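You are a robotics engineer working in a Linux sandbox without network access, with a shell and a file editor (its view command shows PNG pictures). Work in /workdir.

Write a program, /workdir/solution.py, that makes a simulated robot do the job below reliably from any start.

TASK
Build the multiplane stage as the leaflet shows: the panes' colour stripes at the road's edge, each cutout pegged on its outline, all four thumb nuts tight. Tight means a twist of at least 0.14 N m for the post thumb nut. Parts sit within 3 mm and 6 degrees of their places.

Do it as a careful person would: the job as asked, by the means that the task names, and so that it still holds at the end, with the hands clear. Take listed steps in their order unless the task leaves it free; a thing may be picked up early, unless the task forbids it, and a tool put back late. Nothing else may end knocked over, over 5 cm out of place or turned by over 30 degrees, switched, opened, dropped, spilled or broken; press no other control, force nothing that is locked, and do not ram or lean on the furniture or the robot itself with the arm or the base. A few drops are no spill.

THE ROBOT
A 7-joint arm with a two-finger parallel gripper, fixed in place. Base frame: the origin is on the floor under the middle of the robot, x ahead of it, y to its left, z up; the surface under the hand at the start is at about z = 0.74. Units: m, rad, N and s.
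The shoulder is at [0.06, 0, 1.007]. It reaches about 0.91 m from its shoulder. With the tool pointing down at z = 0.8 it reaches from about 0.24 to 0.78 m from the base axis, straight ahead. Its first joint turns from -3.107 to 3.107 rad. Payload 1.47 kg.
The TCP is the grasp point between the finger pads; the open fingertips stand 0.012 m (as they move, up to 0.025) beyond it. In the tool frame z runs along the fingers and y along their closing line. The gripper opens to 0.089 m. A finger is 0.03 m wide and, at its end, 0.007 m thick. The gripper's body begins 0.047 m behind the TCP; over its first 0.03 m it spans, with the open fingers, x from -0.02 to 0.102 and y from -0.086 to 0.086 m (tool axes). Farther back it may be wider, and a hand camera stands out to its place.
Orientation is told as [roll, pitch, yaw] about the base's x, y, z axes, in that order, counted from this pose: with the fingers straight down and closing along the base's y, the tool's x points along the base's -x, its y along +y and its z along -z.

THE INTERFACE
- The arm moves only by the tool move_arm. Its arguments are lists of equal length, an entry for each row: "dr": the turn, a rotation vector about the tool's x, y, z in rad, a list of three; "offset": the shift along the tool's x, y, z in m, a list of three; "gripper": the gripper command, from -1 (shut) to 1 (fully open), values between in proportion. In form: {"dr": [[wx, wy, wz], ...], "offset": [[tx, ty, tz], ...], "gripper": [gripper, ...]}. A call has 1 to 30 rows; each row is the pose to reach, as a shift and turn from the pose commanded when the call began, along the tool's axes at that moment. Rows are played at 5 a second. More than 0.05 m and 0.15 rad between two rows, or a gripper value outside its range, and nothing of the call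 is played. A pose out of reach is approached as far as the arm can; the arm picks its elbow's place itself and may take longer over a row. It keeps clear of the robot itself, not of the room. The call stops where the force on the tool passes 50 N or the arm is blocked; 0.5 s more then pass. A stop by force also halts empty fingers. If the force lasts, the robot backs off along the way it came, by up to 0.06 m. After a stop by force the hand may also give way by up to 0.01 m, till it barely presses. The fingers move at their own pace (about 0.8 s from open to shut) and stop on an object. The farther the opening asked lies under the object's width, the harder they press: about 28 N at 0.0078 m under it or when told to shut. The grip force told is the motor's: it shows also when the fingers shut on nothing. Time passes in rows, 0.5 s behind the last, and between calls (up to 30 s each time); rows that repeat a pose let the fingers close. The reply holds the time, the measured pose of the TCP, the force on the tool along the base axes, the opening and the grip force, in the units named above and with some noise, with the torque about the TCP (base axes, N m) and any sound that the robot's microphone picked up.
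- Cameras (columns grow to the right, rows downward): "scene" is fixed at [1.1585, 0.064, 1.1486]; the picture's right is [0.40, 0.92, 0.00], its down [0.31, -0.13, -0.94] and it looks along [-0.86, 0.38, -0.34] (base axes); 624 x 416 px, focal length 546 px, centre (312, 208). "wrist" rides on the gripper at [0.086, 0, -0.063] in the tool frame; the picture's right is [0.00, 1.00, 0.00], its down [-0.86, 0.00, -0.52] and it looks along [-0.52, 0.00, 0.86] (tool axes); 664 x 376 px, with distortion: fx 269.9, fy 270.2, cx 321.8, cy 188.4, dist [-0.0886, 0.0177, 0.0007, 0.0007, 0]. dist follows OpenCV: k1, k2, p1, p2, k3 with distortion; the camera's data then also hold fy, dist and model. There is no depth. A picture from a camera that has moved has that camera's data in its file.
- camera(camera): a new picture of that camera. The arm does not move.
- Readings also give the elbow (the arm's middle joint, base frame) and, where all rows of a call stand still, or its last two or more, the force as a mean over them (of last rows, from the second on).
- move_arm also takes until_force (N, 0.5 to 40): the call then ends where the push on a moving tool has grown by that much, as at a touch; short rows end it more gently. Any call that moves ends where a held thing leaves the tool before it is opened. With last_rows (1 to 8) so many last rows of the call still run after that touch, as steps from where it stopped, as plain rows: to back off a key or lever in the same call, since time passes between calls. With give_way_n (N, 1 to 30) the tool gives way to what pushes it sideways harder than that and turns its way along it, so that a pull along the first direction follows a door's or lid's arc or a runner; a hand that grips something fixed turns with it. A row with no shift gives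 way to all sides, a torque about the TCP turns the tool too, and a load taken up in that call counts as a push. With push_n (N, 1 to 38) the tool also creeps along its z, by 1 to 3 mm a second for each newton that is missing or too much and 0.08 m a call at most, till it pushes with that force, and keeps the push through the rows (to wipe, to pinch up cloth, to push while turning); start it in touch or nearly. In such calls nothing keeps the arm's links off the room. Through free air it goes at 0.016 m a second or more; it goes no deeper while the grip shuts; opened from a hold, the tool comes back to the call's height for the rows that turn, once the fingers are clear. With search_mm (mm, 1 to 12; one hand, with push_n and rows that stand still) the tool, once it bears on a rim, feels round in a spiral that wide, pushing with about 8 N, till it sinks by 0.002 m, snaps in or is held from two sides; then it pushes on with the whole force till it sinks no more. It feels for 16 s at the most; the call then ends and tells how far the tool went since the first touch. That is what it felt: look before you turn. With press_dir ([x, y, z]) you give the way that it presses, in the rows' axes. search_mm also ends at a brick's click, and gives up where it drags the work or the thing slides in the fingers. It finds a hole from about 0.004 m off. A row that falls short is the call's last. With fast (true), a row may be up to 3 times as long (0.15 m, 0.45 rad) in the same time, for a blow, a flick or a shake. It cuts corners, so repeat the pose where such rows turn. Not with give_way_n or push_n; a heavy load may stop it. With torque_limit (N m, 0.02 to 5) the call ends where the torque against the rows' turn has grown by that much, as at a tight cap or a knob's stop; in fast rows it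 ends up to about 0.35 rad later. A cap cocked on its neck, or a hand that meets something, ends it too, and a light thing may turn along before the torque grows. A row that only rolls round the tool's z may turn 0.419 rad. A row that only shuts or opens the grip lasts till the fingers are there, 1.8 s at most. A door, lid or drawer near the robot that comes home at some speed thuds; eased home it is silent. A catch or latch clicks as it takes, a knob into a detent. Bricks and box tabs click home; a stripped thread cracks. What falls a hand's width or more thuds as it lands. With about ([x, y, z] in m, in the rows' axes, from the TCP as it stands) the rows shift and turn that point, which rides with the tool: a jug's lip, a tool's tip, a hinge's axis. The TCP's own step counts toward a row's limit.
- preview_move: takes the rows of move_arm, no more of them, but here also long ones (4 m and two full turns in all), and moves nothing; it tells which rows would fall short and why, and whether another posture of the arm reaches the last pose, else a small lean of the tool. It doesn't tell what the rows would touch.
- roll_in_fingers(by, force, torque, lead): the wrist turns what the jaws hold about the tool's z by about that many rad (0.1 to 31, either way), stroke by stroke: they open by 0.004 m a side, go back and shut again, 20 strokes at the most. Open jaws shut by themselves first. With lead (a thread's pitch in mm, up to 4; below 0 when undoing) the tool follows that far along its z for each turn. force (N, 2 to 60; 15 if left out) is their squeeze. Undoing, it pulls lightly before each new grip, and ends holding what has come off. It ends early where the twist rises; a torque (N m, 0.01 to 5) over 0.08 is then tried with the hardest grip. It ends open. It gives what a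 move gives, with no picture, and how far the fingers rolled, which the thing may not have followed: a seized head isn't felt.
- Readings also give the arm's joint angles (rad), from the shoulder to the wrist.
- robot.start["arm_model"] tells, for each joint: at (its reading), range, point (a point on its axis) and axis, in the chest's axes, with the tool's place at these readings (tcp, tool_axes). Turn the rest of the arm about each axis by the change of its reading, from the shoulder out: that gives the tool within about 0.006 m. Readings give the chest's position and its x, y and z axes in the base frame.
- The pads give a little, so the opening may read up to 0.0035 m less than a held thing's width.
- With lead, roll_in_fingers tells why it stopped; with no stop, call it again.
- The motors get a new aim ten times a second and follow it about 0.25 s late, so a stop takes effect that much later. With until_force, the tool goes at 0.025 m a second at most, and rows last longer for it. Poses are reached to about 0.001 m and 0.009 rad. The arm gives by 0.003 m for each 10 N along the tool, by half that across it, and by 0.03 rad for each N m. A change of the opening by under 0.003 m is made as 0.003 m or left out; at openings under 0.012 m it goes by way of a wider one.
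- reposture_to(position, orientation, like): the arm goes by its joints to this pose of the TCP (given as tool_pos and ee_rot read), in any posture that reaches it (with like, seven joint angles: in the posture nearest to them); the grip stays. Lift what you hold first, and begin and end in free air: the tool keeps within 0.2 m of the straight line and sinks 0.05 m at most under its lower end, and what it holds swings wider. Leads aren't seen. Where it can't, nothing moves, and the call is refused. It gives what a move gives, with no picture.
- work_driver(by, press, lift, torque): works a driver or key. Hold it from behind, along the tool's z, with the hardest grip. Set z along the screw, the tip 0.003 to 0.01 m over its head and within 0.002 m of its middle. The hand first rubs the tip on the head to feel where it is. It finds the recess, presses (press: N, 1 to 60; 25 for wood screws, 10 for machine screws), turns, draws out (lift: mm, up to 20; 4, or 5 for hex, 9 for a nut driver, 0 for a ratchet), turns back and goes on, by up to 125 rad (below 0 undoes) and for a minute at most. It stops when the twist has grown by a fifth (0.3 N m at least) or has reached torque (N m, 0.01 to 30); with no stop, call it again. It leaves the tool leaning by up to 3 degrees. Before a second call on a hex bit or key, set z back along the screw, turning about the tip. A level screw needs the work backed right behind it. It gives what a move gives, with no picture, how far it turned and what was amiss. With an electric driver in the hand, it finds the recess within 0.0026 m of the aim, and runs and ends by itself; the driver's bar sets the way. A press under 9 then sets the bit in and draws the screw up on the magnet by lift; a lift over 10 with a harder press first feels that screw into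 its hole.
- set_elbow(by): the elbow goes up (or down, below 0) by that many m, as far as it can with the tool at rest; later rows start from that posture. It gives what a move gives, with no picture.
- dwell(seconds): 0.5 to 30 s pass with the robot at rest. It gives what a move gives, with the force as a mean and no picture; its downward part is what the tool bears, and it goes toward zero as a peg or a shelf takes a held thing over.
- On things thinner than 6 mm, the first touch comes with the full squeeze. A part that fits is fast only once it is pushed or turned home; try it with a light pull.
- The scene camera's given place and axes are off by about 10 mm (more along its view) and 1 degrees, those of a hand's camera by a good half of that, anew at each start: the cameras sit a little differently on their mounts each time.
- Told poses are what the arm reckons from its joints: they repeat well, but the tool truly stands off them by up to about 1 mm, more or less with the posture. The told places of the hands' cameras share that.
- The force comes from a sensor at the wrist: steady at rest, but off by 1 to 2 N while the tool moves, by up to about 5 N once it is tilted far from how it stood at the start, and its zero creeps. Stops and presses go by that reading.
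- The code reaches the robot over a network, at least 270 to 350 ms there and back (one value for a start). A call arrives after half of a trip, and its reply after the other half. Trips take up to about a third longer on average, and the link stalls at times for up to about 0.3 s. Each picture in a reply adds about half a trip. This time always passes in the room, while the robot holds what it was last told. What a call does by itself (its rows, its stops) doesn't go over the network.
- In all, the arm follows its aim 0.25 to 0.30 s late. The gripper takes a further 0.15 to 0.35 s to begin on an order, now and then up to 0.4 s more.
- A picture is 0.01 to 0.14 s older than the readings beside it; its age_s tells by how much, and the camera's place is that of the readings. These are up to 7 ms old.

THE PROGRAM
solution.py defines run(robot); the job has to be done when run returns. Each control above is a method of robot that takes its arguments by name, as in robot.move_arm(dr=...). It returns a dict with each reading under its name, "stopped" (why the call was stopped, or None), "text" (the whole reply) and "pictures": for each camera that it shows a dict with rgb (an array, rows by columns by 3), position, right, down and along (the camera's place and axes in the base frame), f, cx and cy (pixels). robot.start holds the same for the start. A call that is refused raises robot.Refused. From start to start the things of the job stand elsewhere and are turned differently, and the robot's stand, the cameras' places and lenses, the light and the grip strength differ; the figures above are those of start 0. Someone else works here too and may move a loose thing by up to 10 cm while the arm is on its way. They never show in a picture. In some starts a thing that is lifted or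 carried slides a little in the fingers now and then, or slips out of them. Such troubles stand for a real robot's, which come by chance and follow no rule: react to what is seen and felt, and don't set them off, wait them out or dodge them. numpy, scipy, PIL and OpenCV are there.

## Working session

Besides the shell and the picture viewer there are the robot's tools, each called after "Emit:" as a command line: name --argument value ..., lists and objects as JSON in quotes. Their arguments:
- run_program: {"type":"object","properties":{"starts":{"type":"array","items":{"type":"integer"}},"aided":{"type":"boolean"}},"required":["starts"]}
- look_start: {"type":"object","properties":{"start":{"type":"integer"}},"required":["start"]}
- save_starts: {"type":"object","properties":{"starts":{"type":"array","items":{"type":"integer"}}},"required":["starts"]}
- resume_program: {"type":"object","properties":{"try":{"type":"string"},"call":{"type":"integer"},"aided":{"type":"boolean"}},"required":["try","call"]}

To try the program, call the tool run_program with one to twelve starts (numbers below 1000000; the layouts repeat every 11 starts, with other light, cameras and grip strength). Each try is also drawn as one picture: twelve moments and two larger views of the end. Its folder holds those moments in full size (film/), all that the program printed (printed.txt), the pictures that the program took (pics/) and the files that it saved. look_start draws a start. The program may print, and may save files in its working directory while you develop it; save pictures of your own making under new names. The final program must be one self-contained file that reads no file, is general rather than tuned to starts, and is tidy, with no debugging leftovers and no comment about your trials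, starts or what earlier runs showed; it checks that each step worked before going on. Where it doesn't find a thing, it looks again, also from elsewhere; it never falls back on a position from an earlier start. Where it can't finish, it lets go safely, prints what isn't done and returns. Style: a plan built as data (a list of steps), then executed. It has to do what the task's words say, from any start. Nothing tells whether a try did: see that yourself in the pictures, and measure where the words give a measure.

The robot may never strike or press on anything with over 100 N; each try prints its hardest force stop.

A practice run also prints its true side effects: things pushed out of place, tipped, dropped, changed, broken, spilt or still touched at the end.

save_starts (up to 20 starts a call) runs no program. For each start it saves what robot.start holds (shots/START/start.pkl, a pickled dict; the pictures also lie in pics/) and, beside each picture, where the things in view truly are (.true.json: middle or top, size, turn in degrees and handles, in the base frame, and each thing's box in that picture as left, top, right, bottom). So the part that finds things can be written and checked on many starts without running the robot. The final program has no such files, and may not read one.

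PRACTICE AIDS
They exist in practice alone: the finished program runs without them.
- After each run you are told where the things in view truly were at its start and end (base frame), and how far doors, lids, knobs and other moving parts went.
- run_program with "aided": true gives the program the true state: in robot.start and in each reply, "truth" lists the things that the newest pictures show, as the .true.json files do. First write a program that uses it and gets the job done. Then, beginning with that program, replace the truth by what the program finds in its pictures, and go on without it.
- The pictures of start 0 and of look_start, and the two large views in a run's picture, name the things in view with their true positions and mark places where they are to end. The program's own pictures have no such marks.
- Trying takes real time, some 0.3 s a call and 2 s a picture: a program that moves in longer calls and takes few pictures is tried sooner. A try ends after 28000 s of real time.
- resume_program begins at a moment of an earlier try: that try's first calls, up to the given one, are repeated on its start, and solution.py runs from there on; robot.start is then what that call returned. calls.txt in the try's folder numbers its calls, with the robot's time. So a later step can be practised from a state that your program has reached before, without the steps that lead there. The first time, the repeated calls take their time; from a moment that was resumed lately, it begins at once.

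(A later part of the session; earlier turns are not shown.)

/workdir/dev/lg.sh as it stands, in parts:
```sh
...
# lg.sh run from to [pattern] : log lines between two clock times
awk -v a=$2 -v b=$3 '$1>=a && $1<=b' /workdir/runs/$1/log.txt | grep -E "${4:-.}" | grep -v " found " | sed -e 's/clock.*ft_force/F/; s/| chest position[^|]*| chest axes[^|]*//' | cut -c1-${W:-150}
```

Emit:
run_program --starts '[67,68,69,76]' --aided true

```text
start 67: the program ran to its end; ended at 3059 s after 1718 calls; force stops 0; side effects: none; picture: runs/020_start67/film.png
truly, at the start (base frame, m): tall riser middle [0.704, 0.038, 0.764], turned -46.0 degrees; tall riser middle [0.78, -0.111, 0.755], turned 173.0 degrees; pane with blue grips middle [0.806, 0.163, 0.765], turned -45.0 degrees; cloud cutout middle [0.581, 0.192, 0.758], turned -45.0 degrees; sun cutout middle [0.388, 0.247, 0.756], turned -34.0 degrees; medium riser middle [0.612, 0.124, 0.761], turned -45.0 degrees; medium riser middle [0.901, 0.011, 0.752], turned -40.0 degrees; pane with green grips middle [0.292, 0.449, 0.765], turned -35.0 degrees; house cutout middle [0.465, 0.214, 0.758], turned 140.0 degrees; tree cutout middle [0.44, 0.307, 0.757], turned 158.0 degrees; low riser middle [0.633, 0.043, 0.758], turned -29.0 degrees; low riser middle [0.753, -0.018, 0.758], turned -45.0 degrees; pane with purple grips middle [0.445, 0.523, 0.765], turned -45.0 degrees; skating cat cutout middle [0.529, 0.14, 0.758], turned -45.0 degrees; ramp cutout middle [0.52, 0.252, 0.758], turned -45.0 degrees; post thumb nut middle [0.439, 0.395, 0.755], turned 22.0 degrees
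truly, at the end (base frame, m): tall riser middle [0.667, 0.281, 0.774], turned -44.0 degrees; tall riser middle [0.561, 0.383, 0.774], turned -44.0 degrees; pane with blue grips middle [0.615, 0.332, 0.797], turned -44.0 degrees; cloud cutout middle [0.616, 0.375, 0.793], turned -44.0 degrees; sun cutout middle [0.663, 0.331, 0.793], turned 136.0 degrees; medium riser middle [0.667, 0.28, 0.804], turned -44.0 degrees; medium riser middle [0.561, 0.382, 0.804], turned -44.0 degrees; pane with green grips middle [0.614, 0.331, 0.824], turned -44.0 degrees; house cutout middle [0.589, 0.36, 0.82], turned -44.0 degrees; tree cutout middle [0.642, 0.302, 0.82], turned -44.0 degrees; low riser middle [0.667, 0.279, 0.828], turned -44.0 degrees; low riser middle [0.561, 0.382, 0.828], turned -44.0 degrees; pane with purple grips middle [0.614, 0.331, 0.845], turned -44.0 degrees; skating cat cutout middle [0.59, 0.329, 0.841], turned -44.0 degrees; ramp cutout middle [0.612, 0.285, 0.841], turned -44.0 degrees; post thumb nut middle [0.502, 0.351, 0.759], turned 64.0 degrees
Stopped, because the thumb nut doesn't get tight. Not done: thumb nut, thumb nut, thumb nut, thumb nut.
t 3059 cpu 314 troubles ['the low riser lies otherwise than it seemed', "the thumb nut doesn't get tight", "the thumb nut doesn't get tight", "the thumb nut doesn't get tight", "the thumb nut doesn't get tight", "the thumb nut doesn't get tight", "the thumb nut doesn't get tight", "the thumb nut doesn't get tight", "the thumb nut doesn't get tight", "the thumb nut doesn't get tight", "the thumb nut doesn't get tight"]

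start 68: the program crashed; ended at 1585 s after 839 calls; force stops 0; side effects: none; picture: runs/020_start68/film.png
truly, at the start (base frame, m): tall riser middle [0.635, 0.37, 0.764], turned 0.0 degrees; tall riser middle [0.755, 0.37, 0.764], turned 0.0 degrees; pane with blue grips middle [0.744, 0.545, 0.765], turned 173.0 degrees; cloud cutout middle [0.525, 0.396, 0.758], turned 0.0 degrees; sun cutout middle [0.306, 0.27, 0.751], turned 101.0 degrees; medium riser middle [0.595, 0.37, 0.761], turned 0.0 degrees; medium riser middle [0.715, 0.37, 0.761], turned 0.0 degrees; pane with green grips middle [0.195, 0.365, 0.765], turned 0.0 degrees; house cutout middle [0.442, 0.282, 0.754], turned -29.0 degrees; tree cutout middle [0.355, 0.395, 0.758], turned 0.0 degrees; low riser middle [0.675, 0.37, 0.758], turned 0.0 degrees; low riser middle [0.862, 0.346, 0.754], turned -98.0 degrees; pane with purple grips middle [0.121, 0.582, 0.763], turned 76.0 degrees; skating cat cutout middle [0.526, 0.323, 0.758], turned 0.0 degrees; ramp cutout middle [0.439, 0.396, 0.758], turned 0.0 degrees; post thumb nut middle [0.296, 0.481, 0.755], turned -111.0 degrees
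truly, at the end (base frame, m): tall riser middle [0.524, 0.519, 0.774], turned 0.0 degrees; tall riser middle [0.376, 0.519, 0.774], turned 0.0 degrees; pane with blue grips middle [0.45, 0.52, 0.797], turned 0.0 degrees; cloud cutout middle [0.42, 0.551, 0.793], turned -1.0 degrees; sun cutout middle [0.486, 0.554, 0.793], turned -179.0 degrees; medium riser middle [0.524, 0.519, 0.804], turned 0.0 degrees; medium riser middle [0.376, 0.519, 0.804], turned 0.0 degrees; pane with green grips middle [0.451, 0.519, 0.824], turned 0.0 degrees; house cutout middle [0.413, 0.523, 0.82], turned 0.0 degrees; tree cutout middle [0.491, 0.519, 0.82], turned 0.0 degrees; low riser middle [0.524, 0.519, 0.828], turned 1.0 degrees; low riser middle [0.377, 0.519, 0.828], turned 1.0 degrees; pane with purple grips middle [0.45, 0.519, 0.845], turned 0.0 degrees; skating cat cutout middle [0.435, 0.502, 0.841], turned 0.0 degrees; ramp cutout middle [0.481, 0.485, 0.841], turned 1.0 degrees; post thumb nut middle [0.385, 0.353, 0.755], turned -37.0 degrees
Traceback (most recent call last):
  File "solution.py", line 2163, in run
    builder.carry_out(step)
    ~~~~~~~~~~~~~~~~~^^^^^^
  File "solution.py", line 2135, in carry_out
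    self.survey()
    ~~~~~~~~~~~^^
  File "solution.py", line 1663, in survey
    self.find_parts(views, tidy=False)
    ~~~~~~~~~~~~~~~^^^^^^^^^^^^^^^^^^^
  File "solution.py", line 1673, in find_parts
    self.hunt(search, shape, tidy and not places)
    ~~~~~~~~~^^^^^^^^^^^^^^^^^^^^^^^^^^^^^^^^^^^^
  File "solution.py", line 1701, in hunt
    world.refuted.remove(guess)
    ~~~~~~~~~~~~~~~~~~~~^^^^^^^
ValueError: <<run_path>.Part object at 0x7f6813ce64a0> is not in deque

start 69: the program crashed; ended at 2131 s after 1220 calls; force stops 0; side effects: none; picture: runs/020_start69/film.png
truly, at the start (base frame, m): tall riser middle [0.535, 0.42, 0.764], turned 0.0 degrees; tall riser middle [0.655, 0.42, 0.764], turned 0.0 degrees; pane with blue grips middle [0.605, 0.585, 0.765], turned 0.0 degrees; cloud cutout middle [0.437, 0.47, 0.756], turned 139.0 degrees; sun cutout middle [0.239, 0.325, 0.748], turned 6.0 degrees; medium riser middle [0.495, 0.42, 0.761], turned 0.0 degrees; medium riser middle [0.615, 0.42, 0.761], turned 0.0 degrees; pane with green grips middle [0.095, 0.415, 0.765], turned 0.0 degrees; house cutout middle [0.308, 0.366, 0.756], turned 19.0 degrees; tree cutout middle [0.255, 0.445, 0.758], turned 0.0 degrees; low riser middle [0.575, 0.42, 0.758], turned 0.0 degrees; low riser middle [0.755, 0.439, 0.755], turned -88.0 degrees; pane with purple grips middle [0.095, 0.585, 0.765], turned 0.0 degrees; skating cat cutout middle [0.426, 0.373, 0.758], turned 0.0 degrees; ramp cutout middle [0.339, 0.446, 0.758], turned 0.0 degrees; post thumb nut middle [0.233, 0.532, 0.755], turned 0.0 degrees
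truly, at the end (base frame, m): tall riser middle [0.426, 0.573, 0.774], turned 0.0 degrees; tall riser middle [0.277, 0.572, 0.774], turned 0.0 degrees; pane with blue grips middle [0.351, 0.572, 0.797], turned 0.0 degrees; cloud cutout middle [0.32, 0.602, 0.793], turned 1.0 degrees; sun cutout middle [0.386, 0.605, 0.793], turned 0.0 degrees; medium riser middle [0.425, 0.572, 0.804], turned 1.0 degrees; medium riser middle [0.277, 0.572, 0.804], turned 0.0 degrees; pane with green grips middle [0.352, 0.571, 0.824], turned 0.0 degrees; house cutout middle [0.313, 0.575, 0.82], turned 0.0 degrees; tree cutout middle [0.391, 0.572, 0.82], turned 0.0 degrees; low riser middle [0.426, 0.573, 0.828], turned 0.0 degrees; low riser middle [0.278, 0.572, 0.827], turned 0.0 degrees; pane with purple grips middle [0.352, 0.572, 0.844], turned 0.0 degrees; skating cat cutout middle [0.336, 0.554, 0.84], turned 1.0 degrees; ramp cutout middle [0.383, 0.537, 0.84], turned 1.0 degrees; post thumb nut middle [0.425, 0.621, 0.846], turned 164.0 degrees
Traceback (most recent call last):
  File "solution.py", line 2163, in run
    builder.carry_out(step)
    ~~~~~~~~~~~~~~~~~^^^^^^
  File "solution.py", line 2135, in carry_out
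    self.survey()
    ~~~~~~~~~~~^^
  File "solution.py", line 1663, in survey
    self.find_parts(views, tidy=False)
    ~~~~~~~~~~~~~~~^^^^^^^^^^^^^^^^^^^
  File "solution.py", line 1673, in find_parts
    self.hunt(search, shape, tidy and not places)
    ~~~~~~~~~^^^^^^^^^^^^^^^^^^^^^^^^^^^^^^^^^^^^
  File "solution.py", line 1701, in hunt
    world.refuted.remove(guess)
    ~~~~~~~~~~~~~~~~~~~~^^^^^^^
ValueError: <<run_path>.Part object at 0x7f6fad0365f0> is not in deque

start 76: the program crashed; ended at 1658 s after 841 calls; force stops 0; side effects: none; picture: runs/020_start76/film.png
truly, at the start (base frame, m): tall riser middle [0.535, 0.37, 0.764], turned 0.0 degrees; tall riser middle [0.655, 0.37, 0.764], turned 0.0 degrees; pane with blue grips middle [0.605, 0.535, 0.765], turned 0.0 degrees; cloud cutout middle [0.425, 0.396, 0.758], turned 0.0 degrees; sun cutout middle [0.255, 0.277, 0.751], turned 62.0 degrees; medium riser middle [0.495, 0.37, 0.761], turned 0.0 degrees; medium riser middle [0.615, 0.37, 0.761], turned 0.0 degrees; pane with green grips middle [0.095, 0.365, 0.765], turned 0.0 degrees; house cutout middle [0.338, 0.294, 0.756], turned -116.0 degrees; tree cutout middle [0.255, 0.395, 0.758], turned 0.0 degrees; low riser middle [0.575, 0.37, 0.758], turned 0.0 degrees; low riser middle [0.741, 0.399, 0.755], turned -154.0 degrees; pane with purple grips middle [0.057, 0.548, 0.763], turned -84.0 degrees; skating cat cutout middle [0.426, 0.323, 0.758], turned 0.0 degrees; ramp cutout middle [0.339, 0.396, 0.758], turned 0.0 degrees; post thumb nut middle [0.233, 0.482, 0.755], turned 0.0 degrees
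truly, at the end (base frame, m): tall riser middle [0.424, 0.52, 0.774], turned 0.0 degrees; tall riser middle [0.276, 0.521, 0.774], turned 0.0 degrees; pane with blue grips middle [0.351, 0.52, 0.797], turned 0.0 degrees; cloud cutout middle [0.32, 0.551, 0.793], turned 0.0 degrees; medium riser middle [0.425, 0.52, 0.804], turned 0.0 degrees; medium riser middle [0.276, 0.52, 0.804], turned 0.0 degrees; pane with green grips middle [0.35, 0.52, 0.824], turned 0.0 degrees; house cutout middle [0.313, 0.523, 0.82], turned -1.0 degrees; tree cutout middle [0.39, 0.52, 0.82], turned 0.0 degrees; low riser middle [0.425, 0.521, 0.828], turned 0.0 degrees; low riser middle [0.277, 0.52, 0.828], turned 0.0 degrees; pane with purple grips middle [0.35, 0.519, 0.845], turned 0.0 degrees; skating cat cutout middle [0.335, 0.502, 0.841], turned 0.0 degrees; ramp cutout middle [0.381, 0.484, 0.841], turned 0.0 degrees; post thumb nut middle [0.206, 0.467, 0.755], turned -114.0 degrees; post thumb nut middle [0.276, 0.472, 0.846], turned -3.0 degrees
Traceback (most recent call last):
  File "solution.py", line 2163, in run
    builder.carry_out(step)
    ~~~~~~~~~~~~~~~~~^^^^^^
  File "solution.py", line 2135, in carry_out
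    self.survey()
    ~~~~~~~~~~~^^
  File "solution.py", line 1663, in survey
    self.find_parts(views, tidy=False)
    ~~~~~~~~~~~~~~~^^^^^^^^^^^^^^^^^^^
  File "solution.py", line 1673, in find_parts
    self.hunt(search, shape, tidy and not places)
    ~~~~~~~~~^^^^^^^^^^^^^^^^^^^^^^^^^^^^^^^^^^^^
  File "solution.py", line 1701, in hunt
    world.refuted.remove(guess)
    ~~~~~~~~~~~~~~~~~~~~^^^^^^^
ValueError: <<run_path>.Part object at 0x7fcac14cff50> is not in deque
```

```bash
cd /workdir/runs; for s in 67 68 69 76; do echo == $s; grep -n -A45 -m1 "SCREW" 020_start$s/log.txt | grep -E "SCREW|rolled|stroke|TROUBLE|opened" | cut -c1-170 | head -0; grep -E "SCREW|stroke|TROUBLE" 020_start$s/log.txt | head -32 | awk '{printf "%s | ", substr($0, index($0,$3))}' | cut -c1-900; echo; done
```

```text
== 67
TROUBLE the low riser lies otherwise than it seemed | SCREW 5.38 -7 180 | stroke 2.1 0.00999 | stroke 6.44 0.0102 | stroke 10.8 -1.44e-05 | stroke 15.1 0.0101 | stroke 19.4 -0.0199 | stroke 23.8 -0.02 | stroke 28.1 -0.0201 | stroke 32.4 -0.02 | stroke 36.8 0.09 | stroke 37.5 -0.11 | stroke 38 -0.19 | stroke 38.7 -0.13 | stroke 38.7 -0.01 | stroke 38.9 -0.25 | TROUBLE the thumb nut doesn't get tight | SCREW -0.442 -7 180 | stroke 39.2 0.0701 | stroke 40 0.06 | stroke 40.1 0.06 | stroke 40.2 0.0697 | stroke 40.5 0.08 | stroke 40.7 0.0502 | stroke 41 0.0698 | stroke 41.4 0.0298 | stroke 41.7 0.01 | stroke 42.1 0.00989 | stroke 42.5 0.0299 | stroke 43 -0.000185 | stroke 43.4 0.0501 | stroke 43.9 4.33e-05 | 

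== 68
TROUBLE the tall riser would not go into its seat | SCREW 5 -7 180 | stroke 2.31 0.0201 | stroke 6.67 0.0299 | stroke 11 -0.0201 | stroke 15.4 0.00976 | stroke 19.8 0.0201 | stroke 24.1 0.0304 | stroke 28.5 0.00989 | stroke 32.8 -0.0203 | stroke 37.2 0.0201 | stroke 37.8 -0.12 | stroke 38.2 -0.0702 | stroke 38.7 -0.0699 | stroke 39.4 0.0198 | stroke 40.2 0.08 | TROUBLE the thumb nut doesn't get tight | 

== 69
SCREW 5.34 -7 180 | stroke 2.34 -4.19e-08 | stroke 6.68 -0.01 | stroke 11 0.0202 | stroke 15.4 0.03 | stroke 19.8 -0.00995 | stroke 24.1 -0.0102 | stroke 28.5 -0.02 | stroke 32.8 0.00998 | stroke 37.1 -0.07 | stroke 37.7 -0.0901 | stroke 37.9 -0.0798 | stroke 38.4 -0.0602 | stroke 38.9 -0.09 | stroke 39.6 -0.0804 | TROUBLE the thumb nut doesn't get tight | SCREW -0.834 -7 180 | stroke 40.3 0.08 | stroke 40.9 0.0503 | stroke 41.7 0.04 | stroke 42.4 0.11 | stroke 42.5 0.00997 | stroke 45.8 0.06 | stroke 46.5 0.0403 | stroke 46.6 0.12 | stroke 46.7 0.14 | stroke 46.8 0.1 | stroke 47 0.09 | stroke 47.2 0.0301 | stroke 47.4 0.11 | stroke 47.6 0.13 | TROUBLE the thumb nut doesn't get tight | 

== 76
TROUBLE the stage isn't where it was | TROUBLE the low riser slipped out of the fingers | TROUBLE the low riser lies otherwise than it seemed | SCREW 6.26 -7 180 | stroke 2.44 -0.0202 | stroke 6.91 0.0203 | stroke 11.4 0.02 | stroke 15.8 0.00997 | stroke 20.3 -0.0202 | stroke 24.8 -0.0098 | stroke 29.3 -0.0199 | stroke 33.7 -0.00989 | stroke 37.6 -0.0502 | stroke 37.7 -0.02 | stroke 38.2 -0.0901 | stroke 38.8 -0.09 | stroke 39.6 0.0599 | stroke 42.1 0.07 | TROUBLE the thumb nut doesn't get tight | 
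```

```bash
cd /workdir/runs; grep -A75 -m1 "SCREW" 020_start67/log.txt | tail -n 48 | sed -e 's/  */ /g' | cut -c1-175
```

```text
1199 p142 stroke 28.1 -0.0201
1205 p142 shut q7 -2.03 [-0.3 -0.2 -0.4] F [-0.4 0.1 0.3] M [-4.0 -4.0 1.0] 20.9 28.1 None
1208 p142 rolled q7 2.03 [0.1 -0.6 -1.3] F [-0.1 -2.3 0.8] M [0.0 -1.0 -1.0] 20.9 27.8 None
1210 p142 opened q7 2.03 [-0.2 -0.1 -0.9] F [-0.1 -0.1 0.3] M [0.0 0.0 1.0] 27.9 0 None
1210 p142 stroke 32.4 -0.02
1216 p142 shut q7 -2.04 [-0.1 -0.3 0.4] F [-0.3 -0.6 0.6] M [-2.0 -1.0 -2.0] 19.6 27.7 None
1220 p142 rolled q7 2.03 [0.1 -0.4 -0.7] F [-0.3 -0.2 0.2] M [2.0 0.0 10.0] 19.6 28.2 None
1221 p142 opened q7 2.03 [0.1 -0.4 -0.7] F [-0.1 -0.2 0.2] M [2.0 -1.0 1.0] 28.8 0.1 None
1221 p142 stroke 36.8 0.09
1228 p142 shut q7 -2.03 [-0.4 -0.4 0.2] F [-1.7 -2.2 1.4] M [5.0 0.0 -2.0] 20.9 27.9 None
1230 p142 off aim [-0.3 -0.1 0.0 -0.1 0.8 -786.0] ft_torque: [0.06, -0.03, -0.1] | opening: 0.0196 | grasp_force: 28.2 | joint angles: [0.236, 0.525, 0.489, 1.681, -0.279, 1.0
1230 p142 rolled q7 -1.3 [-0.3 -0.1 0.1] F [-0.7 0.1 0.4] M [6.0 -3.0 -10.0] 19.6 28.2 stopped in row 3: the torque grew by the amount asked; the commanded pose is now the mea
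1231 p142 opened q7 -1.3 [-0.2 0.1 0.2] F [-0.3 -0.1 0.5] M [1.0 -3.0 1.0] 28.8 0.1 None
1231 p142 stroke 37.5 -0.11
1236 p142 shut q7 -2.24 [0.3 -0.3 -0.1] F [0.1 -2.5 0.6] M [-7.0 -1.0 -2.0] 20.9 27.6 None
1237 p142 off aim [0.0 -0.1 -0.0 -5.9 0.8 -422.0] .0, -0.04, -0.18] | opening: 0.0196 | grasp_force: 28.1 | joint angles: [0.159, 0.555, 0.59, 1.669, -0.349, 1.026, -1.845] | 
1237 p142 rolled q7 -1.84 [-0.0 -0.2 -0.2] F [-0.7 -1.3 0.4] M [0.0 -4.0 -18.0] 19.6 28.1 stopped in row 3: the torque grew by the amount asked; the commanded pose is now the 
1239 p142 opened q7 -1.85 [-0.1 -0.2 -0.2] F [-0.2 0.0 0.4] M [0.0 -1.0 1.0] 28.8 0.1 None
1239 p142 stroke 38 -0.19
1243 p142 shut q7 -2.27 [0.0 -0.2 -0.3] F [0.0 -0.2 0.4] M [8.0 -1.0 1.0] 20.9 27.9 None
1245 p142 off aim [0.2 -0.4 -0.0 1.2 3.7 -695.0] t_torque: [0.02, 0.01, -0.12] | opening: 0.0196 | grasp_force: 28.2 | joint angles: [0.187, 0.541, 0.548, 1.677, -0.316, 1.011
1245 p142 rolled q7 -1.63 [0.1 -0.3 -0.5] F [-0.2 -0.2 0.4] M [2.0 1.0 -12.0] 19.6 28.2 stopped in row 3: the torque grew by the amount asked; the commanded pose is now the me
1247 p142 opened q7 -1.63 [0.1 -0.3 -0.5] F [0.0 0.1 0.5] M [-2.0 1.0 1.0] 28.8 0.1 None
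1247 p142 stroke 38.7 -0.13
1251 p142 shut q7 -2.26 [-0.2 -0.3 -0.2] F [0.5 0.2 0.4] M [-4.0 -2.0 6.0] 20 27.9 None
1252 p142 off aim [-0.4 -0.3 0.0 -0.3 5.6 -42.0] que: [0.0, 0.01, -0.01] | opening: 0.0191 | grasp_force: 27.5 | joint angles: [0.101, 0.576, 0.661, 1.669, -0.391, 1.037, -2.2
1252 p142 rolled q7 -2.22 [-0.5 -0.3 -0.4] F [-0.9 -0.6 0.1] M [0.0 1.0 -1.0] 19.1 27.5 stopped in row 2: the torque grew by the amount asked; the commanded pose is now the me
1254 p142 opened q7 -2.22 [-0.5 -0.2 -0.4] F [0.0 0.0 0.1] M [0.0 1.0 0.0] 28.8 0.2 None
1254 p142 stroke 38.7 -0.01
1258 p142 shut q7 -2.29 [0.7 -0.4 -0.0] F [-0.3 -1.1 0.2] M [0.0 -1.0 -5.0] 20 27.9 None
1259 p142 off aim [-0.4 -0.5 0.0 -0.6 0.4 -190.0] e: [-0.05, -0.03, -0.25] | opening: 0.0196 | grasp_force: 28.0 | joint angles: [0.119, 0.567, 0.641, 1.674, -0.382, 1.028, -2
1259 p142 rolled q7 -2.12 [-0.4 -0.5 -0.2] F [-1.6 0.1 0.3] M [-5.0 -3.0 -25.0] 19.6 28 stopped in row 2: the torque grew by the amount asked; the commanded pose is now the me
1261 p142 opened q7 -2.12 [0.8 -0.1 -0.4] F [-0.2 0.2 0.3] M [-4.0 -3.0 0.0] 28.8 0 None
1261 p142 stroke 38.9 -0.25
1263 p142 TROUBLE the thumb nut doesn't get tight
1289 p149 relocate [np.float64(0.54), np.float64(0.37), np.float64(0.34), np.float64(0.36)] [-0.2 0.3 0.1 -0.0 0.0 0.2]
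1289 p149 found thumb nut 0.588 <-73.4 -48.1 93.5 y0.1 t0.6>
1317 p152 INSPECT thumb nut 0.592 0.697 0 <-73.9 -48.1 93.6 y-0.8 t3.7>
1317 p152 missing []
1317 p152 FINISH thumb nut(-74,-48)
1326 p153 stage 0.693 56.8 [-0.1 -0.2 0.0 -0.0 0.0 -0.2]
1329 p153 SCREW -0.442 -7 180
1331 p153 shut q7 -0.239 [0.4 -0.2 -0.2] F [-0.2 -0.2 0.5] M [6.0 9.0 -3.0] 20.5 28.5 None
1332 p153 off aim [0.1 -0.1 0.0 -1.0 -3.8 -258.3] 0.0, 0.01, 0.08] | opening: 0.0196 | grasp_force: 28.1 | joint angles: [0.918, 0.497, -0.328, 1.684, 0.182, 0.986, 0.012] | e
1332 p153 rolled q7 0.012 [0.3 -0.2 -0.3] F [0.3 -0.1 0.7] M [0.0 1.0 8.0] 19.6 28.1 stopped in row 3: the torque grew by the amount asked; the commanded pose is now the measu
1334 p153 opened q7 0.012 [0.2 -0.2 -0.3] F [0.0 -0.2 0.6] M [3.0 1.0 1.0] 28.8 0.1 None
1334 p153 stroke 39.2 0.0701
1339 p153 shut q7 -2.16 [0.0 0.0 -0.1] F [-0.5 -0.6 0.6] M [6.0 -2.0 5.0] 20 27.5 None
```

```bash
cd /workdir/runs; grep -A75 -m1 "SCREW" 020_start69/log.txt | tail -n 44 | head -26 | sed -e 's/  */ /g' | cut -c1-175; grep -n "torque_limit" 020_start67/calls.txt | sed -n 9,11p | cut -c1-600
```

```text
 993 p127 stroke 32.8 0.00998
 999 p127 shut q7 -2.06 [-0.2 -1.1 -0.2] F [0.5 -1.2 0.4] M [3.0 0.0 0.0] 19.4 27.4 None
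1002 p127 off aim [-0.1 -1.3 -0.0 1.6 -1.0 2058.0] _torque: [0.06, -0.01, -0.07] | opening: 0.0191 | grasp_force: 28.2 | joint angles: [1.23, 0.414, -0.061, 1.782, 0.031, 0.94
1002 p127 rolled q7 1.92 [-0.1 -1.3 -1.0] F [0.4 -0.7 0.3] M [6.0 -1.0 -7.0] 19.1 28.2 stopped in row 11: the torque grew by the amount asked; the commanded pose is now the me
1004 p127 opened q7 1.92 [-0.1 -1.3 -1.0] F [0.2 -0.4 0.1] M [5.0 1.0 0.0] 28.8 0.2 None
1004 p127 stroke 37.1 -0.07
1010 p127 shut q7 -2.07 [0.5 -0.8 0.1] F [0.4 -3.4 0.7] M [3.0 2.0 -1.0] 20.9 27.7 None
1011 p127 off aim [-0.2 -0.8 -0.0 -5.8 1.7 -656.0] t_torque: [0.07, 0.0, -0.09] | opening: 0.0194 | grasp_force: 27.8 | joint angles: [0.731, 0.468, 0.517, 1.765, -0.269, 0.98
1011 p127 rolled q7 -1.46 [-0.2 -0.9 -0.1] F [0.3 0.0 0.1] M [7.0 0.0 -9.0] 19.4 27.8 stopped in row 4: the torque grew by the amount asked; the commanded pose is now the meas
1013 p127 opened q7 -1.46 [-0.2 -0.9 -0.1] F [0.3 -0.4 0.2] M [5.0 3.0 0.0] 28.8 0.1 None
1013 p127 stroke 37.7 -0.0901
1017 p127 shut q7 -2.24 [0.6 -0.6 -0.1] F [1.8 -1.9 0.2] M [5.0 1.0 -8.0] 20.2 27.9 None
1019 p127 off aim [0.5 -0.9 -0.0 -0.9 -3.2 -197.0] torque: [-0.05, -0.04, -0.09] | opening: 0.0194 | grasp_force: 27.7 | joint angles: [0.628, 0.497, 0.642, 1.766, -0.349, 0.9
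1019 p127 rolled q7 -2.05 [0.6 -0.9 -0.1] F [0.5 -1.3 0.3] M [-5.0 -4.0 -9.0] 19.4 27.7 stopped in row 2: the torque grew by the amount asked; the commanded pose is now the me
1020 p127 opened q7 -2.05 [0.6 -0.9 -0.1] F [0.2 -0.3 0.3] M [4.0 1.0 -1.0] 28.8 0.1 None
1020 p127 stroke 37.9 -0.0798
1024 p127 shut q7 -2.29 [0.7 -0.6 0.3] F [2.2 -1.9 0.4] M [3.0 -1.0 -2.0] 20.9 28 None
1025 p127 off aim [-0.4 -1.0 -0.0 -3.4 0.2 -473.0] t_torque: [0.03, -0.01, -0.06] | opening: 0.0194 | grasp_force: 27.7 | joint angles: [0.653, 0.49, 0.614, 1.765, -0.33, 0.99
1025 p127 rolled q7 -1.84 [-0.4 -1.1 0.2] F [0.5 -1.1 0.2] M [3.0 -1.0 -6.0] 19.4 27.7 stopped in row 3: the torque grew by the amount asked; the commanded pose is now the mea
1027 p127 opened q7 -1.84 [-0.4 -1.1 0.2] F [0.4 -0.4 0.2] M [5.0 5.0 0.0] 28.8 0 None
1027 p127 stroke 38.4 -0.0602
1031 p127 shut q7 -2.27 [0.5 -0.6 -0.5] F [1.0 -2.3 0.1] M [12.0 1.0 1.0] 20.9 28.1 None
1033 p127 off aim [0.2 -0.9 -0.0 -8.7 0.8 -534.0] t_torque: [0.03, 0.04, -0.1] | opening: 0.0191 | grasp_force: 28.2 | joint angles: [0.658, 0.494, 0.607, 1.759, -0.326, 0.998
1033 p127 rolled q7 -1.77 [0.2 -1.1 -0.8] F [0.0 -1.5 0.1] M [3.0 4.0 -10.0] 19.1 28.2 stopped in row 2: the torque grew by the amount asked; the commanded pose is now the mea
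1034 p127 opened q7 -1.78 [0.2 -1.0 -0.8] F [0.2 -0.4 0.1] M [6.0 3.0 -1.0] 28.8 0 None
1034 p127 stroke 38.9 -0.09
```

```bash
cd /workdir/runs; grep -A14 -m1 "SCREW" 016_start72/log.txt | sed -e 's/clock.*ft_force/F/; s/| joint angles.*chest axes[^|]*//' | cut -c1-420; echo; grep -A22 -m1 "SCREW" 016_start68/log.txt | sed -e 's/clock.*ft_force/F/; s/| joint angles.*chest axes[^|]*//' | cut -c1-330
```

```text
1135 p142 SCREW 4.53 4.53 180
1184 p142 roll [-0.7 -1.1 -1.1] 0.677 0.0312 13 None
1235 p142 roll [-1.2 -0.8 -3.6] 0.37 0.0308 13 None
1286 p142 roll [-1.6 -1.1 -6.2] 0.749 0.03 10.1 it turns too hard, or the strokes slip, at about 0.18 N m
1287 p143 seated? thumb nut 0.551 0.642 [0.0 0.2 0.0 -0.3 -0.4 0.9]
1287 p143 STEP thumb nut(74,48) 0.029
1287 p143 TAKE thumb nut <-173.4 -88.6 2.9 y68.4 t0.0> g0,0/105 f1 l0 d7
1293 p144 refit thumb nut 0.727 0.88 0.881 [0.2 0.1 0.0 0.5 -0.1 -0.3] tilt 0.0271
1295 p145 refit thumb nut 0.614 0.775 0.695 [-0.2 0.1 0.2 3.3 -1.5 -0.7] tilt 0.208
1301 p145 gripped 0.0208 0.0203 [-0.5 -0.1 0.6 -3.9 -1.6 2.1]
1305 p146 hold 0.603 [-0.1 0.0 -0.1 -0.2 -0.1 -0.0] slid 0.628 [1.6 0.1 -1.7 -2.7 25.0 -0.0]
1305 p146 INSERT thumb nut(74,48) 0.0212
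1309 p147 hold 0.746 [-0.0 -0.0 0.0 0.3 1.3 0.0] slid 0.752 [0.2 -0.0 -0.2 3.0 10.1 -0.1]
1309 p147 stage 0.558 87.4 [0.1 1.1 -0.0 -0.0 0.0 0.6]
1311 p147 settled 0.375

1148 p142 SCREW 6.36 6.36 179
1198 p142 roll [0.9 0.0 -0.9] 0.339 0.0308 13 None
1249 p142 roll [1.1 0.1 -2.9] 0.778 0.0297 13 None
1300 p142 roll [1.1 0.2 -3.4] 0.719 0.0297 10.3 it turns too hard, or the strokes slip, at about 0.21 N m
1301 p143 seated? thumb nut 0.36 0.589 [0.4 -1.2 -0.2 -0.2 -0.2 0.1]
1301 p143 STEP thumb nut(74,48) 3.78
1301 p143 TAKE thumb nut <-198.1 -53.3 2.6 y60.9 t0.0> g0,0/90 f1 l5 d7
1316 p144 refit first 0.52 0.744
1316 p144 refit thumb nut 0.52 0.744 0.744 [0.4 0.4 0.1 -2.2 1.0 0.1] tilt 0.138
1319 p145 refit first 0.424 0.724
1319 p145 refit thumb nut 0.424 0.724 0.703 [0.0 -0.2 0.1 3.9 -0.4 -0.9] tilt 0.227
1325 p145 gripped 0.0209 0.0203 [0.2 1.2 0.8 -0.9 2.4 -0.6]
1328 p146 hold 0.522 [-0.5 0.1 -0.5 0.0 0.1 0.0] slid 0.61 [-0.5 0.1 -1.1 0.6 69.9 0.3]
1328 p146 INSERT thumb nut(74,48) 1.39
1332 p147 hold 0.614 [-0.1 0.0 -0.1 0.1 -0.2 0.1] slid 0.638 [0.6 -0.0 -0.9 1.2 6.3 1.3]
1332 p147 stage 0.405 92.2 [-0.5 0.7 0.0 -0.0 0.0 1.2]
1336 p147 settled 0.374
1338 p147 lower False -0.697 [-0.2 -0.3 1.4] [0.03, 0.0, -0.04]
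1339 p148 hold 0.248 [-0.5 0.1 -0.4 -0.0 1.1 -0.0] slid 0.613 [-1.3 0.1 -1.6 3.2 -134.9 1.4]
1339 p148 stage 0.386 87.2 [-0.1 -0.1 0.0 -0.0 -0.0 0.3]
1342 p148 settled 0.29
1344 p148 lower True 3.42 [0.9 0.7 -0.4] [0.0, -0.04, -0.03]
1345 p148 lower True 3.42 [0.7 0.2 0.3] [-0.01, -0.05, -0.04]
```

```bash
cd /workdir/runs; for s in 66 70 72 73 75 76; do echo == $s; grep -E "SCREW|roll|TROUBLE.*nut" 016_start$s/log.txt | sed -e 's/clock.*ft_force/F/; s/| joint angles.*chest axes[^|]*//' | cut -c1-110 | head -12; done | head -60; cat ../dev/x6.py | head -50
```

```text
== 66
  71 p15 TROUBLE the thumb nut isn't where it was
1092 p141 SCREW 5.55 5.55 180
1142 p141 roll [-0.1 0.0 -2.6] 0.739 0.0296 13 None
1193 p141 roll [0.1 -0.1 -3.6] 1.01 0.0296 13 None
1243 p141 roll [0.6 -0.3 -5.6] 0.581 0.03 10.1 it turns too hard, or the strokes slip, at about 0.19 N m
1272 p146 SCREW 6.03 6.03 180
1322 p146 roll [-0.4 0.7 -3.3] 0.586 0.0296 13 None
1373 p146 roll [-0.2 0.7 -3.3] 0.76 0.0308 13 None
1422 p146 roll [-0.3 0.3 -4.2] 0.706 0.03 9.06 it turns too hard, or the strokes slip, at about 0.20 N m
1460 p151 SCREW 5.87 5.87 180
1510 p151 roll [-0.1 0.6 -2.9] 0.323 0.0296 13 None
1561 p151 roll [0.3 0.7 -3.7] 0.549 0.0296 13 None
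== 70
1503 p191 SCREW 5.4 5.4 180
1553 p191 roll [0.1 0.9 -2.8] 0.779 0.032 13 None
1604 p191 roll [-0.2 0.3 -5.3] 0.787 0.032 13 None
1656 p191 roll [-0.2 0.2 -5.9] 0.433 0.0315 10.6 the twist at the wrist rose to the torque asked for
1691 p196 SCREW 5.63 5.63 180
1740 p196 roll [0.3 -0.1 -3.5] 0.458 0.032 13 None
1793 p196 roll [0.1 0.1 -4.1] 0.719 0.0315 13 None
1844 p196 roll [0.3 0.1 -5.1] 0.692 0.0315 9.06 it turns too hard, or the strokes slip, at about 0.18 N m
1878 p201 SCREW 5.61 5.61 180
1928 p201 roll [0.7 -0.0 -2.9] 0.484 0.0295 13 None
1980 p201 roll [-0.0 0.8 -4.5] 0.724 0.0295 13 None
2030 p201 roll [0.1 0.8 -6.5] 0.719 0.0295 10.7 the twist at the wrist rose to the torque asked for
== 72
1135 p142 SCREW 4.53 4.53 180
1184 p142 roll [-0.7 -1.1 -1.1] 0.677 0.0312 13 None
1235 p142 roll [-1.2 -0.8 -3.6] 0.37 0.0308 13 None
1286 p142 roll [-1.6 -1.1 -6.2] 0.749 0.03 10.1 it turns too hard, or the strokes slip, at about 0.18 N m
1316 p147 SCREW 5.63 5.63 180
1366 p147 roll [0.5 -0.7 -3.0] 0.456 0.032 13 None
1417 p147 roll [0.2 -1.0 -3.7] 0.665 0.0316 13 None
1469 p147 roll [-0.4 -0.5 -6.3] 0.569 0.0316 9.43 the twist at the wrist rose to the torque asked for
1501 p152 SCREW 5.43 5.43 180
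1551 p152 roll [-0.7 -0.0 -2.5] 0.593 0.0296 13 None
1602 p152 roll [-0.4 0.2 -4.2] 0.346 0.0296 13 None
1660 p152 roll [-0.6 0.1 -5.4] 0.597 0.0308 10.9 the twist at the wrist rose to the torque asked for
== 73
1250 p156 SCREW 5.13 5.13 180
1301 p156 roll [-0.3 -0.7 -2.4] 0.662 0.0318 13 None
1354 p156 roll [-0.9 -0.8 -3.6] 0.346 0.0318 13 None
1413 p156 roll [-0.3 -0.7 -6.0] 0.571 0.0315 11.4 the twist at the wrist rose to the torque asked for
1446 p161 SCREW 4.87 4.87 180
1496 p161 roll [-0.7 0.4 -1.7] 0.637 0.0311 13 None
1548 p161 roll [-0.3 0.5 -4.3] 0.747 0.0308 13 None
1599 p161 roll [-0.7 0.1 -4.8] 0.577 0.0297 8.87 it turns too hard, or the strokes slip, at about 0.21 N m
1639 p166 SCREW 5.08 5.08 180
1688 p166 roll [0.1 -0.7 -3.0] 0.497 0.0318 13 None
1740 p166 roll [0.4 -0.3 -3.3] 0.989 0.0318 13 None
1798 p166 roll [-0.0 -1.0 -5.7] 0.491 0.0315 11.7 the twist at the wrist rose to the torque asked for
== 75
 201 p29 TROUBLE the thumb nut isn't where it was
1221 p159 SCREW 6.44 6.44 180
1242 p159 roll [-0.7 1.0 1.7] 0.54 0 2.97 the grip shut on nothing
1242 p159 TROUBLE the thumb nut has left its post
1381 p179 SCREW 5.92 5.92 180
1431 p179 roll [0.3 -0.1 -2.2] 0.838 0.0315 13 None
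1481 p179 roll [-0.5 -0.4 -4.0] 0.341 0.0311 13 None


def run(robot):
    b = Builder(robot); dev_start(b); arm = b.arm
    b.first_survey(); w = b.world
    global STROKES
    STROKES = 5
    for step in (PLAN[-3], PLAN[-4]):
        try:
            b.remaining = [step] + PLAN[-2:]
            b.install(step)
        except Trouble as t:
            log("TROUBLE", t)
            b.rise(); v = arm.look(); b.follow_stage(v)
            w.parts.append(Part(SHAPES["thumb nut"], w.stage @ seat_of(step), seat_of(step)))
    b.withdraw(); arm.look(); dev_end(b)
```

```bash
cd /workdir; ls runs/016_start72 | head; f=$(ls runs/016_start72/*.py 2>/dev/null | head -1); [ -n "$f" ] && grep -A34 "def screw_down" $f; grep -h "roll_in_fingers" runs/016_start72/calls.txt | head -3 | cut -c1-300; grep -h -A5 "STEP thumb nut(74,-48)" runs/016_start7[023]/log.txt | grep TAKE; for s in 70 72 73 66; do grep -E "SCREW|  ?roll " runs/016_start$s/log.txt | tail -n 4 | cut -c1-120; done
```

```text
calls.txt
film
film.png
log.txt
meta.pkl
pics
printed.txt
solution.py
truth.pkl
    def screw_down(self, nut, tool, seat):
        """Turns a nut that stands on its post down till it is tight, beginning at this tool pose.
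        The fingers sweep all round, so their tips stay over whatever stands near the post."""
        arm = self.arm
        around = self.world.obstacles(seat[:3, 3], nut)
        distance = np.linalg.norm(around[:, :2] - seat[:2, 3], axis=1)
        floor = around[(distance > 8 * MM) & (distance < SWEEP), 2].max() + 1.8 * MM + SWEEP * np.sin(tilt_of(tool))
        travel = min(nut.T[2, 3] - seat[2, 3], tool[2, 3] - tip_reach(2 * NUT_RADIUS * MM) - floor)
        log("SCREW", (nut.T[2, 3] - seat[2, 3]) * 1000, travel * 1000, tilt_of(tool) / DEG)
        sunk, per_radian = min(travel, 0), PITCH * MM / (2 * np.pi)
        for _ in range(6):
            if arm.width:
                goal = raised(tool, -sunk) @ flat(0, 0, 0, yaw_of(inv(tool) @ arm.T))
                self.go(raised(goal, 3 * MM), goal, step=0.01)
            lead = PITCH * float(np.clip((travel - sunk) / (13 * per_radian), 0.05, 1))
            reply = arm.adopt(arm.robot.roll_in_fingers(by=13, force=15, torque=TWIST, lead=lead))
            arm.width, self.turned = arm.opening, self.turned + reply["fingers rolled"]
            sunk = min(travel, sunk + reply["fingers rolled"] * per_radian)
            log("roll", difference(arm.T, tool)[:3] * 1000, tilt_of(inv(tool) @ arm.T) / DEG, arm.opening, reply["fingers rolled"], reply["stopped"])
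            if arm.opening < 2 * NUT_RADIUS * MM + 3 * MM:
                self.lose(nut, "has left its post")
            if twist_reached(reply["stopped"] or "") >= 1.2 * TIGHT:
                break
        else:
            self.lose(nut, "doesn't get tight")
        if self.turned < LEAST_TURN:
            self.lose(nut, "sticks on its thread")

    def check_seat(self, part, seat):
        """Draws the hand away, and counts the part as built in if it is seen in its seat."""
        world, shape = self.world, part.shape
        self.rise()
        view = self.masked(self.arm.look(), [other for other in world.built if other.seat[2, 3] >= seat[2, 3] - MM])
        fit = sighting(shape, world.stage @ seat, [view], (1.5 * MM, 1.5 * MM, 0.7 * MM, 0.01, 0.01, 0.04), (5, 4, 3, 2, 2))
        log("seated?", shape.name, fit.merit, fit.score, difference(inv(world.stage) @ fit.T, seat) * 1000)
625 1184.8 s roll_in_fingers
627 1235.7 s roll_in_fingers
629 1286.0 s roll_in_fingers
2032 p202 TAKE thumb nut <98.9 -156.0 2.8 y94.4 t0.0> g0,0/135 f1 l0 d7
1661 p153 TAKE thumb nut <-128.8 -96.4 2.8 y-0.7 t0.0> g0,0/119 f0 l0 d7
1799 p167 TAKE thumb nut <32.8 -116.3 2.8 y-1.7 t0.0> g0,0/14 f1 l0 d7 gap7
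2135 p206 roll [-1.4 -1.0 -0.4] 0.867 0 12.2 the grip shut on nothing
2197 p217 SCREW 3.15 -0.647 180
2251 p217 roll [-0.3 -1.0 -0.8] 0.541 0.0312 13 None
2308 p217 roll [-0.4 -0.2 -1.3] 0.497 0.0315 10.2 the twist at the wrist rose to the torque asked for
1702 p157 SCREW 5.08 2.1 180
1759 p157 roll [-0.1 1.2 2.2] 0.777 0.032 13 None
1811 p157 roll [-0.1 0.0 -4.1] 0.544 0.032 13 None
1871 p157 roll [-0.8 0.2 -3.5] 0.578 0.0316 12.4 the twist at the wrist rose to the torque asked for
1829 p171 SCREW 4.91 1.3 180
1879 p171 roll [-0.8 -0.9 -2.2] 0.671 0.0297 13 None
1931 p171 roll [-0.4 -0.4 -3.7] 0.386 0.0297 13 None
1988 p171 roll [-0.0 0.1 -2.1] 0.795 0.0297 10.5 the twist at the wrist rose to the torque asked for
1650 p156 SCREW 5.64 1.87 180
1700 p156 roll [0.1 -0.6 -2.6] 0.616 0.0296 13 None
1751 p156 roll [0.4 -1.3 -3.3] 0.859 0.0296 13 None
1798 p156 roll [-0.0 -0.5 -3.2] 0.599 0.0296 9.49 the twist at the wrist rose to the torque asked for
```

```bash
cd /workdir/dev; export OMP_NUM_THREADS=1; grep -A7 "^def twist_reached" ../runs/016_start72/solution.py; grep -n "^TIGHT" ../runs/016_start72/solution.py; grep -B42 -m1 "TROUBLE" ../runs/020_start68/log.txt | grep -v " found " | cut -c1-130 | grep -v "lower" | tail -n 32; echo; grep -B14 -A6 -m1 "TROUBLE" ../runs/020_start76/log.txt | cut -c1-150
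```

```text
def twist_reached(stop):
    """The twist at which the rolling of a nut ended, from the reason given."""
    figure = re.search(r"about ([\d.]+) N m", stop)
    return float(figure[1]) if figure else TWIST * ("rose to the torque" in stop)


class Builder(Scout):
    """Carries out the steps of the plan."""
1721:TIGHT, TWIST, PITCH, LEAST_TURN, SWEEP = 0.14, 0.22, 1.0, 27.0, 0.031
 330 p41 entered 2.07
 331 p42 hold 0.55 [0.0 -0.0 0.4 -0.6 8.4 1.6] slid 0.56 [-0.5 -0.0 1.0 -0.9 3.5 1.6]
 331 p42 stage 0.691 237 [-0.4 0.0 0.0 0.0 -0.0 -0.4]
 332 p42 settled 0.541
 336 p42 entered 1.67
 337 p43 hold 0.555 [0.1 -0.0 0.4 -0.7 9.4 1.9] slid 0.57 [-0.5 -0.0 1.1 -1.2 4.8 2.0]
 337 p43 stage 0.697 236 [-0.1 0.5 0.0 0.0 -0.0 0.0]
 338 p43 settled 0.699
 340 p43 entered 2.79
 341 p44 hold 0.555 [0.0 -0.0 0.5 -0.7 10.3 2.4] slid 0.579 [-0.4 -0.0 0.9 -0.8 11.2 2.4]
 341 p44 stage 0.702 239 [0.4 -0.6 -0.0 0.0 -0.0 0.0]
 343 p44 settled 0.266
 346 p44 entered 1.02
 347 p45 hold 0.549 [0.1 -0.1 0.5 -0.8 10.2 2.7] slid 0.563 [-0.3 -0.0 0.8 -0.9 11.6 2.5]
 347 p45 stage 0.711 234 [-0.1 0.0 0.0 0.0 -0.0 -0.4]
 349 p45 settled 0.3
 352 p45 entered 1.58
 353 p46 hold 0.543 [0.0 -0.1 0.5 -0.9 9.7 2.8] slid 0.558 [-0.3 -0.1 0.9 -0.7 9.8 2.8]
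 353 p46 stage 0.713 233 [0.0 0.0 -0.0 0.0 -0.0 -0.2]
 355 p46 settled 0.3
 358 p46 entered 1.87
 359 p47 hold 0.541 [0.1 -0.1 0.5 -0.9 8.5 2.8] slid 0.556 [-0.3 -0.1 0.9 -1.1 6.7 2.8]
 359 p47 stage 0.699 236 [0.1 0.2 -0.0 0.0 -0.0 0.1]
 361 p47 settled 0.428
 364 p47 entered 1.06
 365 p48 hold 0.523 [-0.0 -0.1 0.5 -0.9 8.4 3.1] slid 0.548 [-0.3 -0.1 1.0 -0.8 7.8 2.8]
 365 p48 stage 0.706 231 [0.2 -0.2 -0.0 0.0 -0.0 0.1]
 367 p48 settled 0.506
 370 p48 entered 1.55
 371 p48 TROUBLE the tall riser would not go into its seat

 745 p95 lower False 0.363 [0.1 0.5 0.1] [-0.08, -0.04, 0.0]
 745 p95 entered -6.63
 745 p95 home [-0.1 0.5 -0.6 -0.9 0.9 1.5]
 750 p96 seated? tree 0.586 0.678 [-0.2 1.3 -0.2 -0.5 -0.2 -0.9]
 750 p96 STEP house(-38,3) 1
 750 p96 TAKE house <-10.2 -227.4 3.4 y-114.7 t16.6> g0,-6/0 f0 l10 d6
 756 p97 refit first 0.52 0.762
 756 p97 refit house 0.52 0.762 0.763 [-0.4 -0.4 0.4 1.4 14.4 -16.7] tilt 17.1
 758 p98 refit house 0.554 0.789 0.81 [0.2 0.0 -0.2 -6.5 11.1 -0.2] tilt 17.2
 765 p98 gripped 0.036 0.036 [0.4 -0.1 -0.2 -3.1 -8.2 2.4]
 769 p99 hold 0.686 [-0.1 -0.1 0.4 -0.1 12.2 -0.6] slid 0.715 [-0.3 -0.1 0.6 -4.0 21.0 -1.6]
 769 p99 INSERT house(-38,3) 0.0484
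 775 p100 hold 0.576 [-0.1 0.0 0.4 -0.5 13.6 -1.6] slid 0.624 [-0.3 0.0 0.7 -10.0 26.3 -4.8]
 775 p100 stage 0.295 135 [0.0 0.6 0.0 -0.0 -0.0 -3.2]
 775 p100 TROUBLE the stage isn't where it was
 775 p100 PUT DOWN <79.3 -112.4 3.7 y-135.0 t17.2>
 786 p100 straightened [1.47, 0.272, -0.721, 1.948, 0.363, 0.88, 1.36] [0.737, 0.176, 0.066, 1.911, 0.106, 0.918, 1.539] None
 789 p101 hold 0.599 [-0.1 -0.1 0.4 0.0 10.3 -1.7] slid 0.622 [-0.3 -0.1 0.6 -5.7 19.7 -3.8]
 792 p101 lower False -0.185 [-0.4 0.3 -0.4] [-0.05, -0.08, -0.02]
 794 p101 lower True 12.1 [-0.3 0.4 -0.2] [-0.06, -0.05, -0.02]
 795 p101 lower True 12.1 [-0.5 0.3 0.3] [-0.09, -0.09, -0.03]
```

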